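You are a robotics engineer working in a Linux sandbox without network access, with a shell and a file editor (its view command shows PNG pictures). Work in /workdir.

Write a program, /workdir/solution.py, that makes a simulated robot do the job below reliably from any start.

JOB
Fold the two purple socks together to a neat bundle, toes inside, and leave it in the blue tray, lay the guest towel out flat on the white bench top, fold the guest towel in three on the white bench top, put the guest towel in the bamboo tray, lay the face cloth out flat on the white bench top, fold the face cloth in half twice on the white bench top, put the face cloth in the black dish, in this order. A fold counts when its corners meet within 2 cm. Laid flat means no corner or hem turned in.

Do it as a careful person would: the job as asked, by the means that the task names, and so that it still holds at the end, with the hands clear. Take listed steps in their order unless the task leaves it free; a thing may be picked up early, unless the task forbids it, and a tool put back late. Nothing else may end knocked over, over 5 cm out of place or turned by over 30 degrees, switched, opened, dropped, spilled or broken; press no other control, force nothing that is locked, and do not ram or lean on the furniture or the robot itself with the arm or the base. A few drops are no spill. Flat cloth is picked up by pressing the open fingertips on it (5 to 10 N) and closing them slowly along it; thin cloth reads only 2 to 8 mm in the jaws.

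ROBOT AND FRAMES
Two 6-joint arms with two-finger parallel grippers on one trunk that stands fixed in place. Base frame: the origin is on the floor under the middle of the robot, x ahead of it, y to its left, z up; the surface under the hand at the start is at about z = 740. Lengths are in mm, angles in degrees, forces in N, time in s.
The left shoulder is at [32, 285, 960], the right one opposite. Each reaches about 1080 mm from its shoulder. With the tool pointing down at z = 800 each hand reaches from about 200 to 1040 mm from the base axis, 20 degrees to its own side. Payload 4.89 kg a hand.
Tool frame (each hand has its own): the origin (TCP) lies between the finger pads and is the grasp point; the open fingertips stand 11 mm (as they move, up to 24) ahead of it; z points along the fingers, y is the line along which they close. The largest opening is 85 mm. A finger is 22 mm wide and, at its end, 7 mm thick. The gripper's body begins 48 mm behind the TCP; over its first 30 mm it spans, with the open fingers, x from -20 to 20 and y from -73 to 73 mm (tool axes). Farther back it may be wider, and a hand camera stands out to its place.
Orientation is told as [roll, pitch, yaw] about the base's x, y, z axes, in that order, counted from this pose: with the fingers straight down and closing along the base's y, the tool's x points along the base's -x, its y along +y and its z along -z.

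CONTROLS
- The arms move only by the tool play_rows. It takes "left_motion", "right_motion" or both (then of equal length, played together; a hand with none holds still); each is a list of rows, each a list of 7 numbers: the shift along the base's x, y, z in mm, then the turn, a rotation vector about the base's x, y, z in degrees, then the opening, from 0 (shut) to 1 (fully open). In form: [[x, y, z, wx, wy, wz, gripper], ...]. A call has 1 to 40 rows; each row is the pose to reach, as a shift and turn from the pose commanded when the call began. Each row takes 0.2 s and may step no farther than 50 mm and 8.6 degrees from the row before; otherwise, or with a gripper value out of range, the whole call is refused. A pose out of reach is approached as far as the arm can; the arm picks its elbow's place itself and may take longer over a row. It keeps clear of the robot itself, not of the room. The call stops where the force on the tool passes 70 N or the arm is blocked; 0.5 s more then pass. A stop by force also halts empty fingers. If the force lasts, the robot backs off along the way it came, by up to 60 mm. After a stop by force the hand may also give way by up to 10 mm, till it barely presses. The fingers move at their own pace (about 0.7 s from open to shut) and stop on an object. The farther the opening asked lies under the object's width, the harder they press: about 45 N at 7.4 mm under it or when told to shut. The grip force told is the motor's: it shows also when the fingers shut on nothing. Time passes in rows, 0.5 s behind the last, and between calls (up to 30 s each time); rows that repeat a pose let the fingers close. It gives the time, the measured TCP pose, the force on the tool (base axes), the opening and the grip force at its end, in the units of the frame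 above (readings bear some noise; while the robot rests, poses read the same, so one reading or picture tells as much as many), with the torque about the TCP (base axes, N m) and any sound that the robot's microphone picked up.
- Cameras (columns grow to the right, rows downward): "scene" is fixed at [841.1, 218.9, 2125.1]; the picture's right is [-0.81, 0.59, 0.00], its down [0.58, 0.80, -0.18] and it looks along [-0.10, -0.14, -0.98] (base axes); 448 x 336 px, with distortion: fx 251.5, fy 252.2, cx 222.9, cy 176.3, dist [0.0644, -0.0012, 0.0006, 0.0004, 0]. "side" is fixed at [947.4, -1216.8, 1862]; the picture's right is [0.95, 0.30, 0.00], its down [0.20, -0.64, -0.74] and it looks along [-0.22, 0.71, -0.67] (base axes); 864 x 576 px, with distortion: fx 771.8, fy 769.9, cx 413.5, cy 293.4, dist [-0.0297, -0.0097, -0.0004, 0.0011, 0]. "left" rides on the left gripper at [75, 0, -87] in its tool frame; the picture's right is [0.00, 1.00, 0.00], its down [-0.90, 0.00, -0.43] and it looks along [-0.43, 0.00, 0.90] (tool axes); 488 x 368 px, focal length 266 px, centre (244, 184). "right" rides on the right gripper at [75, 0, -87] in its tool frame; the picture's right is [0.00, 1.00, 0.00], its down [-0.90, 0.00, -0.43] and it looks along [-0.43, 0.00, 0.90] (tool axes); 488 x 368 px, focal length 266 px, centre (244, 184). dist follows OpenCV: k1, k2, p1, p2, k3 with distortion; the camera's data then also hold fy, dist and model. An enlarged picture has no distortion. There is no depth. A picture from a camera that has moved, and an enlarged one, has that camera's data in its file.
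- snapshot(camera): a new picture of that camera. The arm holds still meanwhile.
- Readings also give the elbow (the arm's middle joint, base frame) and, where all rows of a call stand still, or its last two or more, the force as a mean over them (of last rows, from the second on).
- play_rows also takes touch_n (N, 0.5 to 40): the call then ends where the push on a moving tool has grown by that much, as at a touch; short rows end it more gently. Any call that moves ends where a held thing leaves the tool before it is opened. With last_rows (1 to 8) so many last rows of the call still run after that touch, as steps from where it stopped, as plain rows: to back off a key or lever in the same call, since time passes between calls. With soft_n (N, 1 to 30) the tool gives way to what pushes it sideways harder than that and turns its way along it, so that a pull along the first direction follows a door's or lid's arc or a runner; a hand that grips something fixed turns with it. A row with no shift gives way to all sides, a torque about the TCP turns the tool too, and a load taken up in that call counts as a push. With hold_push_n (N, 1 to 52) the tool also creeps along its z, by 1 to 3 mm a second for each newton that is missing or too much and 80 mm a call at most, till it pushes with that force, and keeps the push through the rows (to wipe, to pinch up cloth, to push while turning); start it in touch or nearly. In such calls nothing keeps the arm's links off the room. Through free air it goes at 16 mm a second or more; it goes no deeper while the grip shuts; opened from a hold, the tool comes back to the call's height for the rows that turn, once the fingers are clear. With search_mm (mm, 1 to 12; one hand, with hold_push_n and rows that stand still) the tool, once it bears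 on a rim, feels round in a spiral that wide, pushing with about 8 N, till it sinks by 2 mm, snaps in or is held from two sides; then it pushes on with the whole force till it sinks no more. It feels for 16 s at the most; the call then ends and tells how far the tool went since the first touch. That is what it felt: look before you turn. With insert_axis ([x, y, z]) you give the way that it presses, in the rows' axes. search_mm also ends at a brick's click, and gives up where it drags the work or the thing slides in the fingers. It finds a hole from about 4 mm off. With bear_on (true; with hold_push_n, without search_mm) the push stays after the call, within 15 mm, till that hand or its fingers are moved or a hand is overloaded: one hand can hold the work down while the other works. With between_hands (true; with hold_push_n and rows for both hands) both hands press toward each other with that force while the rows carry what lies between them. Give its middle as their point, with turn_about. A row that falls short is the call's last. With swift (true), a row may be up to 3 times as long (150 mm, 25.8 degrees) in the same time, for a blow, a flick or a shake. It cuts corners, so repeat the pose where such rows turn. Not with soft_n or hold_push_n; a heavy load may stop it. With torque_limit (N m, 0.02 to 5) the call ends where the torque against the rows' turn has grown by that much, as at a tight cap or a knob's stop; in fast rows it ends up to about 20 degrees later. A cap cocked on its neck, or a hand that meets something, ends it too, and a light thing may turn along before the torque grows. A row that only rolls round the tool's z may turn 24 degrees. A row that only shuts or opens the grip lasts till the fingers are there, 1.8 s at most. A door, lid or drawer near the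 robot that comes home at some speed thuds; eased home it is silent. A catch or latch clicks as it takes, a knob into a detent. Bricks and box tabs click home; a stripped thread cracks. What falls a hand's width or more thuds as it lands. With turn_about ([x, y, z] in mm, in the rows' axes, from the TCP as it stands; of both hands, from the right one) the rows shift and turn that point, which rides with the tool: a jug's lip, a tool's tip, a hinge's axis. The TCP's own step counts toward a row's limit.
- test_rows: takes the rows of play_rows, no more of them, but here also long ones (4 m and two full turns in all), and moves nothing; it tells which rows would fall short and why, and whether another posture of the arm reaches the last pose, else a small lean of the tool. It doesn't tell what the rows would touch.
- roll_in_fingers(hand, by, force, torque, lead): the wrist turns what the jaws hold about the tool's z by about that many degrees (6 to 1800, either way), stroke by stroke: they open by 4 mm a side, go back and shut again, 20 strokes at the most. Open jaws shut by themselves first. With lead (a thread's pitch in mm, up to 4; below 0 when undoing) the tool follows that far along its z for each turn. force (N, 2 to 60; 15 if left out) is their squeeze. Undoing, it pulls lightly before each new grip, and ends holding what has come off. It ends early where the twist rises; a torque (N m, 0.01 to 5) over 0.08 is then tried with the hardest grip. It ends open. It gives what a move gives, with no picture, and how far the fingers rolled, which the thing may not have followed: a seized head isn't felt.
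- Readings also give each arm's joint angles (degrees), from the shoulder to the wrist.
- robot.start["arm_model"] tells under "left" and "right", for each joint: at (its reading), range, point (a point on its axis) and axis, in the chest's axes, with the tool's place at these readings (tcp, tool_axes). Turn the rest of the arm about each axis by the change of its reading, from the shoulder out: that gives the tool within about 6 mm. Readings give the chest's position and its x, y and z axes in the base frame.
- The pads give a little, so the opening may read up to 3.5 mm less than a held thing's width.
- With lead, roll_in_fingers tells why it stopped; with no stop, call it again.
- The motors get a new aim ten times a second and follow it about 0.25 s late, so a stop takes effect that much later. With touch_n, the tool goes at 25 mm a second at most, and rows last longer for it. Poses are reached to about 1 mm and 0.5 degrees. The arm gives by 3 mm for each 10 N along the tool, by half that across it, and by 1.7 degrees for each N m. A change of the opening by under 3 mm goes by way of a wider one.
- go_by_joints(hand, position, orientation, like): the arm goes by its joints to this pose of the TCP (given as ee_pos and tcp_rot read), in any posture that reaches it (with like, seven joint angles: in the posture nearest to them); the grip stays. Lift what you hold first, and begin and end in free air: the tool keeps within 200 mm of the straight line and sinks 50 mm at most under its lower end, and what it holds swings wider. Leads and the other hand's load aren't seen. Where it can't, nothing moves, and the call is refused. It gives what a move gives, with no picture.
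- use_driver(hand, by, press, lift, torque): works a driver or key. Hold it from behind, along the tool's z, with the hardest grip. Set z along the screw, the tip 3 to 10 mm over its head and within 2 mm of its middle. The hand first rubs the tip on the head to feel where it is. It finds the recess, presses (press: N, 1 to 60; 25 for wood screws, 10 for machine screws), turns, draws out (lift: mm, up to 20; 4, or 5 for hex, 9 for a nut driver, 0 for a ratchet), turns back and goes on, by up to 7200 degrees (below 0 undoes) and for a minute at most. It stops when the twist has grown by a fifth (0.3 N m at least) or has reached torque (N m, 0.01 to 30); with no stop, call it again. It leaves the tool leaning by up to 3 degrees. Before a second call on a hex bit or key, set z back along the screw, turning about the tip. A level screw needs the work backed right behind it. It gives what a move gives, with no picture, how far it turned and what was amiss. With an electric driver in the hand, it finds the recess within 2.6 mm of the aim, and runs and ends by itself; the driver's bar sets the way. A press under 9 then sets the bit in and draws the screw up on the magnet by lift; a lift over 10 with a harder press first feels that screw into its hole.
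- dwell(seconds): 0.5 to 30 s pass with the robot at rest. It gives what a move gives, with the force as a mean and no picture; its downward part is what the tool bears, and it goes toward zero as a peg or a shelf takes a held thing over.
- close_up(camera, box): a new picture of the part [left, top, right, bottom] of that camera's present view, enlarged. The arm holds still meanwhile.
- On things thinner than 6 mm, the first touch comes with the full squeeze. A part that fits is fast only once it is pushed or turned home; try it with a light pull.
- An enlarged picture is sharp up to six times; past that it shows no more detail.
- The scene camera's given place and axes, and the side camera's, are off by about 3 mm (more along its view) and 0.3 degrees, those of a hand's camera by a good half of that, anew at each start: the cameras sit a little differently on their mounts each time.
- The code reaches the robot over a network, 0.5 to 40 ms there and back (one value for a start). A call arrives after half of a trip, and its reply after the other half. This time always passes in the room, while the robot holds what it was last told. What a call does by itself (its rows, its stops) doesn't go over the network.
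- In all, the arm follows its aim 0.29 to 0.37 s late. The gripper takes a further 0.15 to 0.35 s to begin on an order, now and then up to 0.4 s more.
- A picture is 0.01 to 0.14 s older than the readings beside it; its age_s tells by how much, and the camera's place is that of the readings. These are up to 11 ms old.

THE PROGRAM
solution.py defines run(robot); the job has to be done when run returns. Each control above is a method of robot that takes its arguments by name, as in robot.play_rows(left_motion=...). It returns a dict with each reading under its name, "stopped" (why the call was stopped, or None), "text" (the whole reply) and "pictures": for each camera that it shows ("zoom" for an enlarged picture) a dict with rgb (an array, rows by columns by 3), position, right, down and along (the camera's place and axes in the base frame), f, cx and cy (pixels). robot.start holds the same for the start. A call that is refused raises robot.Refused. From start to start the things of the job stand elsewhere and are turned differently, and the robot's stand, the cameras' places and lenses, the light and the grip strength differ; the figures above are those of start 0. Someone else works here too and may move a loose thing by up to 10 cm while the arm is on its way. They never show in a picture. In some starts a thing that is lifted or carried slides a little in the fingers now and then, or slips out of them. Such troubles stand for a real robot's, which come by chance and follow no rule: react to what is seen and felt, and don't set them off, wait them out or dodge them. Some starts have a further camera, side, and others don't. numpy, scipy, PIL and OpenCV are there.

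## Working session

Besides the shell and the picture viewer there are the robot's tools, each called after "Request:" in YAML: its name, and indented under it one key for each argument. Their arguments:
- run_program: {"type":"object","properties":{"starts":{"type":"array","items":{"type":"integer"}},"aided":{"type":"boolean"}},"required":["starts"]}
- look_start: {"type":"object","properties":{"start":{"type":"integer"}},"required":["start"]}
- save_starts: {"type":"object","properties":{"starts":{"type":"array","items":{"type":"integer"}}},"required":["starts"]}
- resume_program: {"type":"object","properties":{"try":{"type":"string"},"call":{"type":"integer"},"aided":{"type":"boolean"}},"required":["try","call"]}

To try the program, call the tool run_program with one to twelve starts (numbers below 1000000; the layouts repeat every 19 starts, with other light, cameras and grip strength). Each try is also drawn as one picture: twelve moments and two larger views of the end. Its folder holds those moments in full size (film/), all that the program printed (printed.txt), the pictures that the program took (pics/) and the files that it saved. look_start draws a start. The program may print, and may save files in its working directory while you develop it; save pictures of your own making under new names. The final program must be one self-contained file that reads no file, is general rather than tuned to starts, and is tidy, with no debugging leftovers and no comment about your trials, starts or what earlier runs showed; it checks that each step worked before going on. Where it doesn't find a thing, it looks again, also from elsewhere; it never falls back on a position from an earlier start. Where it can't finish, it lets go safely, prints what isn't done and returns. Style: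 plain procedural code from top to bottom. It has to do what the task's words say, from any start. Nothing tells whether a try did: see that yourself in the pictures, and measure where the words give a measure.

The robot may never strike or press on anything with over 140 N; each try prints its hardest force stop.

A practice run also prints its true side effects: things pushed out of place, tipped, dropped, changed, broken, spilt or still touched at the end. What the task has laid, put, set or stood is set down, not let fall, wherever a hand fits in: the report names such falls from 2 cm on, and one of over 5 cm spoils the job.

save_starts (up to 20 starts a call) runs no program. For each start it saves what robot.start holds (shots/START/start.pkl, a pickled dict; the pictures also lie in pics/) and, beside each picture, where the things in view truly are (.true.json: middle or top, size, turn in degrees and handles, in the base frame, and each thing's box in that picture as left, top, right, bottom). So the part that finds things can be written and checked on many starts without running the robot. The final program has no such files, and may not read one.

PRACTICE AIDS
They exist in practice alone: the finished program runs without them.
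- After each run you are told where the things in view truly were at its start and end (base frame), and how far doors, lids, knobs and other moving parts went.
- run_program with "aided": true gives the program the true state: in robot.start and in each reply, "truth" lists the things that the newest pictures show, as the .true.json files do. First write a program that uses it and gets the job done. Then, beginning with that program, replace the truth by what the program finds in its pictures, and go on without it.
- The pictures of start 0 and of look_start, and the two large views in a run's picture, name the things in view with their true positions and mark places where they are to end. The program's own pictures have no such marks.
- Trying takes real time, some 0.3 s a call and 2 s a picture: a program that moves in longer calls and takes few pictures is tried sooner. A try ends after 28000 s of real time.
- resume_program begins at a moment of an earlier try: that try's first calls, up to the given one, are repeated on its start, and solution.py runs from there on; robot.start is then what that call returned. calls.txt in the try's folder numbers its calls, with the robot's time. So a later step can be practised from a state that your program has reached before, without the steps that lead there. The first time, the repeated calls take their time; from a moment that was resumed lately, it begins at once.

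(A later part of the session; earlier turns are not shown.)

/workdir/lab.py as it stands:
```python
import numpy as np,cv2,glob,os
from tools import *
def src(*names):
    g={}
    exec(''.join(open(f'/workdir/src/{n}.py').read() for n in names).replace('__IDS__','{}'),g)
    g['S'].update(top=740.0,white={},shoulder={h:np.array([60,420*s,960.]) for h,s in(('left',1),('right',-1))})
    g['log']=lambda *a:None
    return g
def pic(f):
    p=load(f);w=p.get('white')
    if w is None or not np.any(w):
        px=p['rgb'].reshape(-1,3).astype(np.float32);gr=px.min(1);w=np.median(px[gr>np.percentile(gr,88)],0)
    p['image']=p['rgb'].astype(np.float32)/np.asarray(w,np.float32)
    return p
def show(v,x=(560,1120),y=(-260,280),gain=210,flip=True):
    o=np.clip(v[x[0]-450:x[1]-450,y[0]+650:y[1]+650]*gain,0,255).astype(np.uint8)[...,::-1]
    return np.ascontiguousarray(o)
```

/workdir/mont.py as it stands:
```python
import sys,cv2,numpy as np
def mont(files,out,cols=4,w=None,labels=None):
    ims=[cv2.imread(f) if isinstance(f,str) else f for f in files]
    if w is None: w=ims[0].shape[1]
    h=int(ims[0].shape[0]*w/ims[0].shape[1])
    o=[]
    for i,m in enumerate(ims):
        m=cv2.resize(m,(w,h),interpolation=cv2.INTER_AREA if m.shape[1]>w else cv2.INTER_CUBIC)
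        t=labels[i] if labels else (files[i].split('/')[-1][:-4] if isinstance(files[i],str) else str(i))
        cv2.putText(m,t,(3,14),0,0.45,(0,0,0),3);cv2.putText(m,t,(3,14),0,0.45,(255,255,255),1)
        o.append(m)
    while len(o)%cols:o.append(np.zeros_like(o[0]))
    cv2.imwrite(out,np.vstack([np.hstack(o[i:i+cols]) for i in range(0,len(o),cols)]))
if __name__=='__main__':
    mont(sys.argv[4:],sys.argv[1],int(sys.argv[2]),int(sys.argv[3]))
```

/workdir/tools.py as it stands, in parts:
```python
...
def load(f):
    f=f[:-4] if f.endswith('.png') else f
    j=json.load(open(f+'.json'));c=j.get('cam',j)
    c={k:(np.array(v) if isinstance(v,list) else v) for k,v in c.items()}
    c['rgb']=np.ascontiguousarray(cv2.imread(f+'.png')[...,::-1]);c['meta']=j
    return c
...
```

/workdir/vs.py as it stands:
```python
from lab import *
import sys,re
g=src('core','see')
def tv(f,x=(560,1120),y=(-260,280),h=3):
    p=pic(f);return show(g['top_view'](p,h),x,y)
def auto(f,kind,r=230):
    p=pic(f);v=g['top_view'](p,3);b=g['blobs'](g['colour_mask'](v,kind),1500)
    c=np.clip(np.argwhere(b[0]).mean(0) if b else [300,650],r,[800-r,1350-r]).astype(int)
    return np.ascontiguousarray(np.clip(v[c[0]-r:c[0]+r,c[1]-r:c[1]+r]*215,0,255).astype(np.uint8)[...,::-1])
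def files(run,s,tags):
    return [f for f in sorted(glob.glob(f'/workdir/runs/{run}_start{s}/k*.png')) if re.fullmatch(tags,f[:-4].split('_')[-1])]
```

View /workdir/v/a.png

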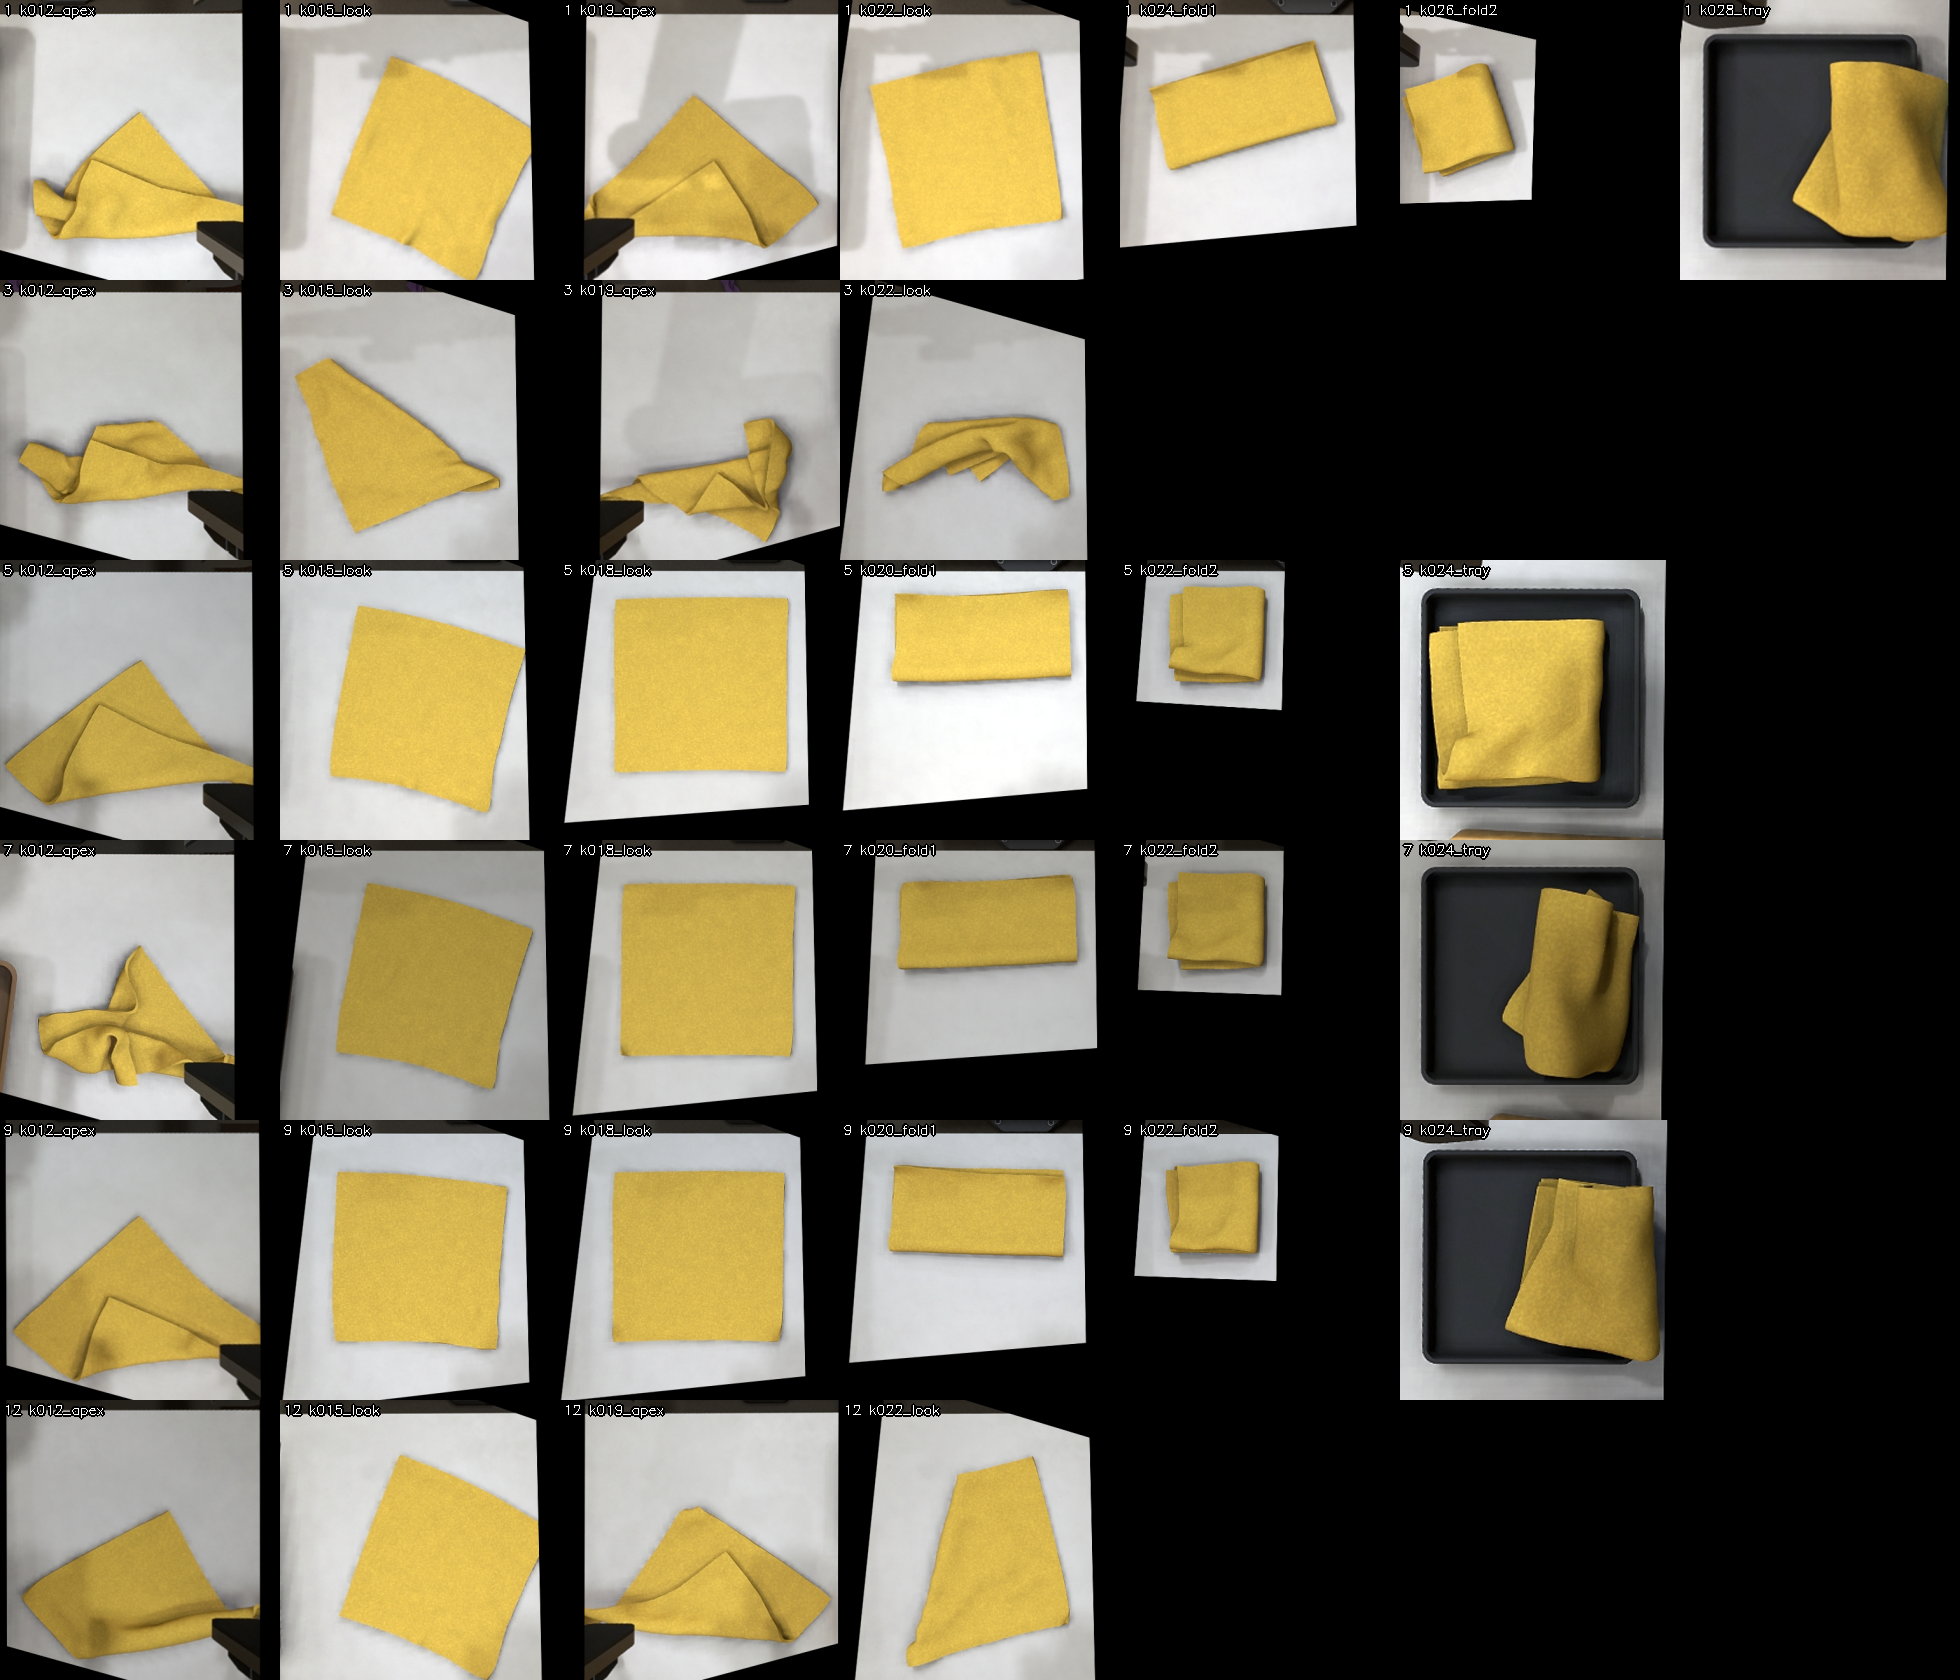

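```bash
cd /workdir; python - <<'E'
from vs import *
from mont import mont
import json
ims=[];L=[]
for s in (1,5,12,3):
    fs=files('007',s,'hang|tip|span|hold')[:6]
    for f in fs:
        t=f[:-4].split('_')[-1]
        ims.append(tv(f,(580,980),(-200,200)) if t=='tip' else cv2.resize(cv2.imread(f),(400,400)));L.append(f'{s} '+f.split('/')[-1][:-4])
mont(ims,'v/a.png',6,330,L)
E
grep -E "laid|touch" runs/007_start12/log.txt | cut -c1-200 | head -12
```

```text
14s/39: touch left [867.8, 114.8, 743.0] 1.1 felt 3.3 lean [-0.1, 0.1]
15s/58: touch right [664.4, -133.2, 743.0] 2.3 felt 3.7 lean [-0.2, 0.1]
50s/449: touch right [843.8, -319.8, 744.6] 0.3 felt 4.7 lean [-0.1, 0.0]
67s/589: touch left [766.8, -58.1, 740.4] 1.1 felt 0.8 lean [4.9, -3.9]
88s/717: touch right [709.5, 34.7, 740.4] 0.6 felt 0.6 lean [5.8, 1.0]
110s/834: touch right [744.4, 41.3, 740.6] 1.8 felt 1.1 lean [5.7, -2.0]
124s/907: laid [887.3, 126.8, 745.1] [887.2, -119.1, 746.2] [892.3, 134.0, 769.6, -45.0, -12.4, -17.8, 0.0] [-0.6, 0.1, 0.7] [-0.2, 0.4, 1.4]
136s/935: touch right [891.9, -115.5, 740.6] 1.9 felt 1.1 lean [-2.1, 5.3]
152s/1012: touch left [685.4, -15.7, 743.1] 2.6 felt 3.8 lean [5.8, -0.5]
173s/1119: touch left [736.6, -8.5, 740.4] 0.5 felt 0.5 lean [6.1, -0.7]
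185s/1196: laid [885.3, 115.3, 746.5] [887.8, -107.8, 747.7] [890.0, 122.6, 771.1, -44.9, -11.5, -17.9, 0.0] [-0.5, -1.7, 1.1] [-1.0, 1.8, 1.0]
```

View /workdir/v/a.png

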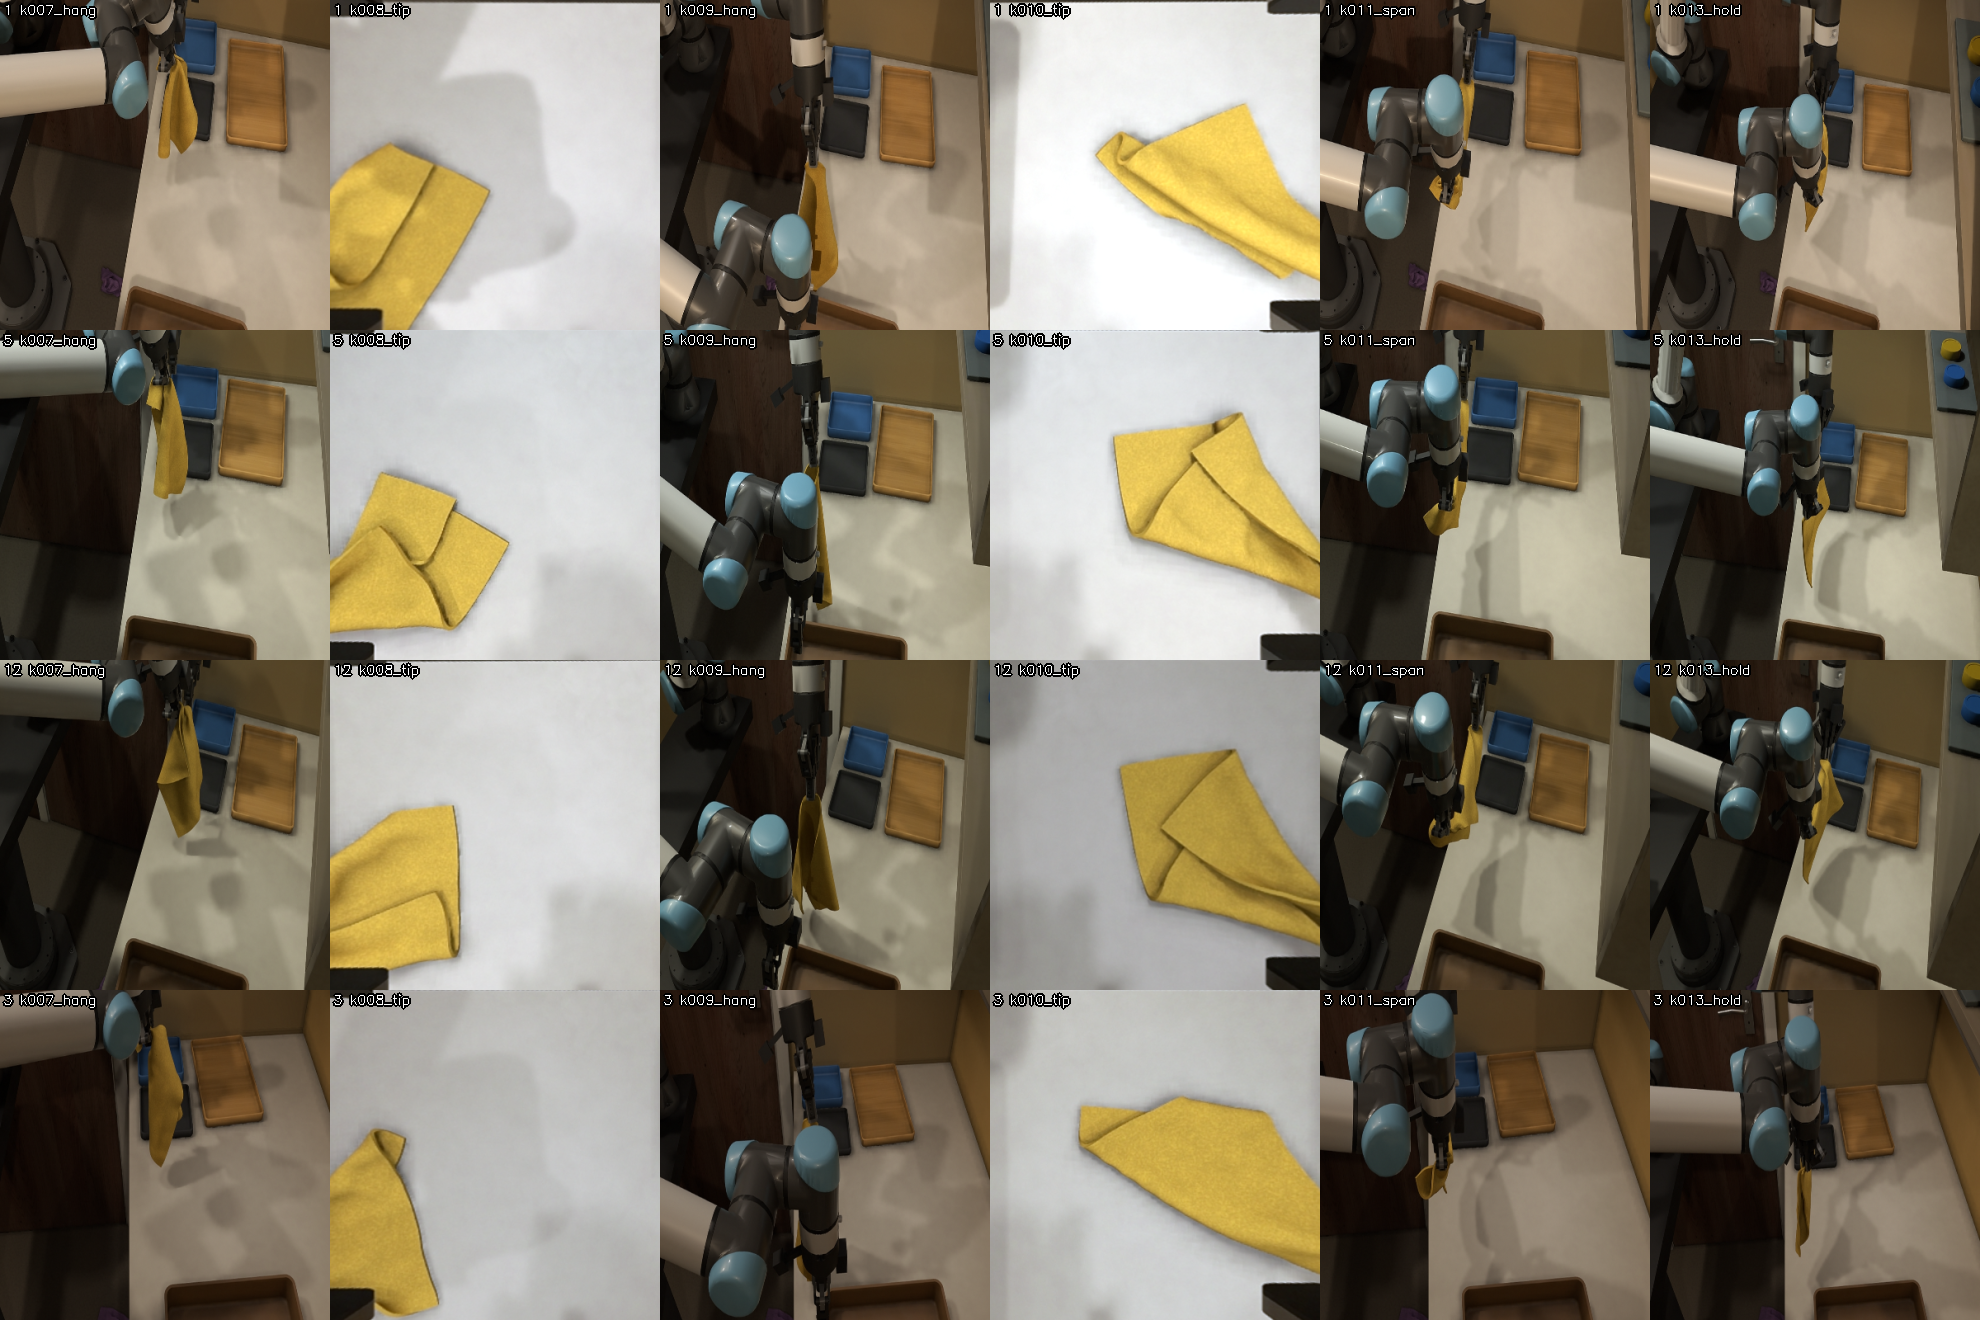

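```bash
cd /workdir; python - <<'E'
from vs import *
from mont import mont
import json
ims=[];L=[]
for s,n in ((5,'face cloth'),(9,'face cloth'),(7,'face cloth'),(2,'guest towel'),(6,'guest towel')):
    for f in files('007',s,'fold1|fold2|tray'):
        j=json.load(open(f[:-4]+'.json'));t=[x for x in j['truth'] if x['name']==n]
        print(s,f.split('_')[-1],t and {k:v for k,v in t[0].items() if k not in('name','box')})
        ims.append(f);L.append(f'{s} '+f.split('/')[-1][:-4])
mont(ims,'v/a.png',3,560,L)
E
grep -hE "laid|touch" runs/007_start5/log.txt | cut -c1-200 | tail -6;  grep -hE "laid|touch" runs/007_start2/log.txt | cut -c1-200 | tail -7
```

```text
5 fold1.png {'centre': [681.0, 2.0, 747.0], 'corners': [[623.0, -134.0, 743.0], [750.0, -131.0, 755.0], [741.0, 138.0, 748.0], [609.0, 131.0, 746.0]], 'top_z': 759.0}
5 fold2.png {'centre': [682.0, -64.0, 753.0], 'corners': [[623.0, -135.0, 753.0], [750.0, -128.0, 754.0], [751.0, -2.0, 754.0], [617.0, 5.0, 760.0]], 'top_z': 787.0}
5 tray.png {'centre': [711.0, 304.0, 758.0], 'corners': [[652.0, 232.0, 748.0], [781.0, 238.0, 759.0], [776.0, 368.0, 755.0], [645.0, 371.0, 760.0]], 'top_z': 792.0}
9 fold1.png {'centre': [703.0, 0.0, 746.0], 'corners': [[765.0, -138.0, 747.0], [772.0, 132.0, 743.0], [639.0, 132.0, 743.0], [632.0, -132.0, 743.0]], 'top_z': 760.0}
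9 fold2.png {'centre': [701.0, -67.0, 753.0], 'corners': [[633.0, -133.0, 743.0], [766.0, -137.0, 747.0], [769.0, -4.0, 747.0], [635.0, 0.0, 763.0]], 'top_z': 779.0}
9 tray.png {'centre': [715.0, 365.0, 770.0], 'corners': [[765.0, 298.0, 761.0], [784.0, 420.0, 779.0], [653.0, 412.0, 799.0], [641.0, 321.0, 748.0]], 'top_z': 822.0}
7 fold1.png {'centre': [693.0, 12.0, 747.0], 'corners': [[633.0, -118.0, 746.0], [762.0, -120.0, 757.0], [752.0, 150.0, 744.0], [618.0, 139.0, 743.0]], 'top_z': 759.0}
7 fold2.png {'centre': [693.0, -60.0, 753.0], 'corners': [[635.0, -137.0, 751.0], [764.0, -115.0, 756.0], [760.0, 2.0, 761.0], [629.0, 6.0, 751.0]], 'top_z': 782.0}
7 tray.png {'centre': [713.0, 352.0, 773.0], 'corners': [[745.0, 291.0, 754.0], [787.0, 375.0, 755.0], [660.0, 401.0, 775.0], [640.0, 329.0, 782.0]], 'top_z': 821.0}
2 fold1.png {'centre': [789.0, 2.0, 745.0], 'corners': [[674.0, -136.0, 755.0], [949.0, -140.0, 746.0], [948.0, 131.0, 757.0], [673.0, 144.0, 748.0]], 'top_z': 757.0}
2 fold2.png {'centre': [742.0, 2.0, 749.0], 'corners': [[671.0, -134.0, 754.0], [807.0, -140.0, 743.0], [813.0, 139.0, 752.0], [673.0, 143.0, 746.0]], 'top_z': 768.0}
2 tray.png {'centre': [934.0, 444.0, 758.0], 'corners': [[873.0, 301.0, 762.0], [1000.0, 314.0, 753.0], [1007.0, 565.0, 762.0], [876.0, 577.0, 759.0]], 'top_z': 782.0}
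6 fold1.png {'centre': [772.0, -28.0, 745.0], 'corners': [[682.0, -185.0, 748.0], [954.0, -134.0, 753.0], [908.0, 135.0, 743.0], [633.0, 89.0, 754.0]], 'top_z': 758.0}
6 fold2.png {'centre': [722.0, -38.0, 749.0], 'corners': [[677.0, -184.0, 744.0], [816.0, -161.0, 744.0], [762.0, 113.0, 751.0], [625.0, 85.0, 750.0]], 'top_z': 768.0}
6 tray.png {'centre': [942.0, 426.0, 754.0], 'corners': [[909.0, 276.0, 750.0], [1037.0, 307.0, 760.0], [977.0, 575.0, 752.0], [843.0, 542.0, 754.0]], 'top_z': 777.0}
164s/1030: touch left [878.5, 114.7, 740.3] 0.6 felt 0.5 lean [-6.0, 0.0]
165s/1036: touch right [879.9, -121.8, 740.5] 1.0 felt 0.8 lean [-5.8, 0.1]
172s/1079: laid [[646.5, 117.1, 744.5], [647.5, -112.7, 745.2]] [[0.2, 0.3, 4.3], [-0.3, 0.1, 2.2]]
184s/1106: touch left [674.2, 123.8, 741.1] 3.1 felt 2.0 lean [0.4, -7.2]
190s/1131: laid [[680.9, -109.2, 752.1]] [[-0.6, 1.2, 0.9]]
200s/1158: touch left [677.4, -10.8, 745.5] 1.5 felt 6.0 lean [-0.1, -10.4]
178s/1267: touch left [584.6, 125.2, 739.5] 2.2 felt 0.1 lean [5.5, 0.3]
179s/1273: touch right [589.6, -115.4, 739.6] 3.8 felt 0.8 lean [5.2, 0.1]
188s/1337: laid [[766.9, 120.5, 744.7], [765.7, -118.1, 745.3]] [[-0.8, 0.0, 1.5], [-0.9, 0.5, 6.1]]
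198s/1368: touch left [938.8, 122.4, 743.8] 2.5 felt 4.5 lean [2.5, -2.4]
200s/1374: touch right [940.0, -124.0, 743.5] 2.0 felt 4.1 lean [2.9, 2.4]
207s/1421: laid [[702.8, 122.5, 751.5], [703.0, -123.1, 752.3]] [[1.1, -0.6, 1.1], [0.9, 0.3, 0.7]]
217s/1449: touch left [739.4, -129.3, 743.8] 2.4 felt 4.6 lean [0.2, 6.8]
```

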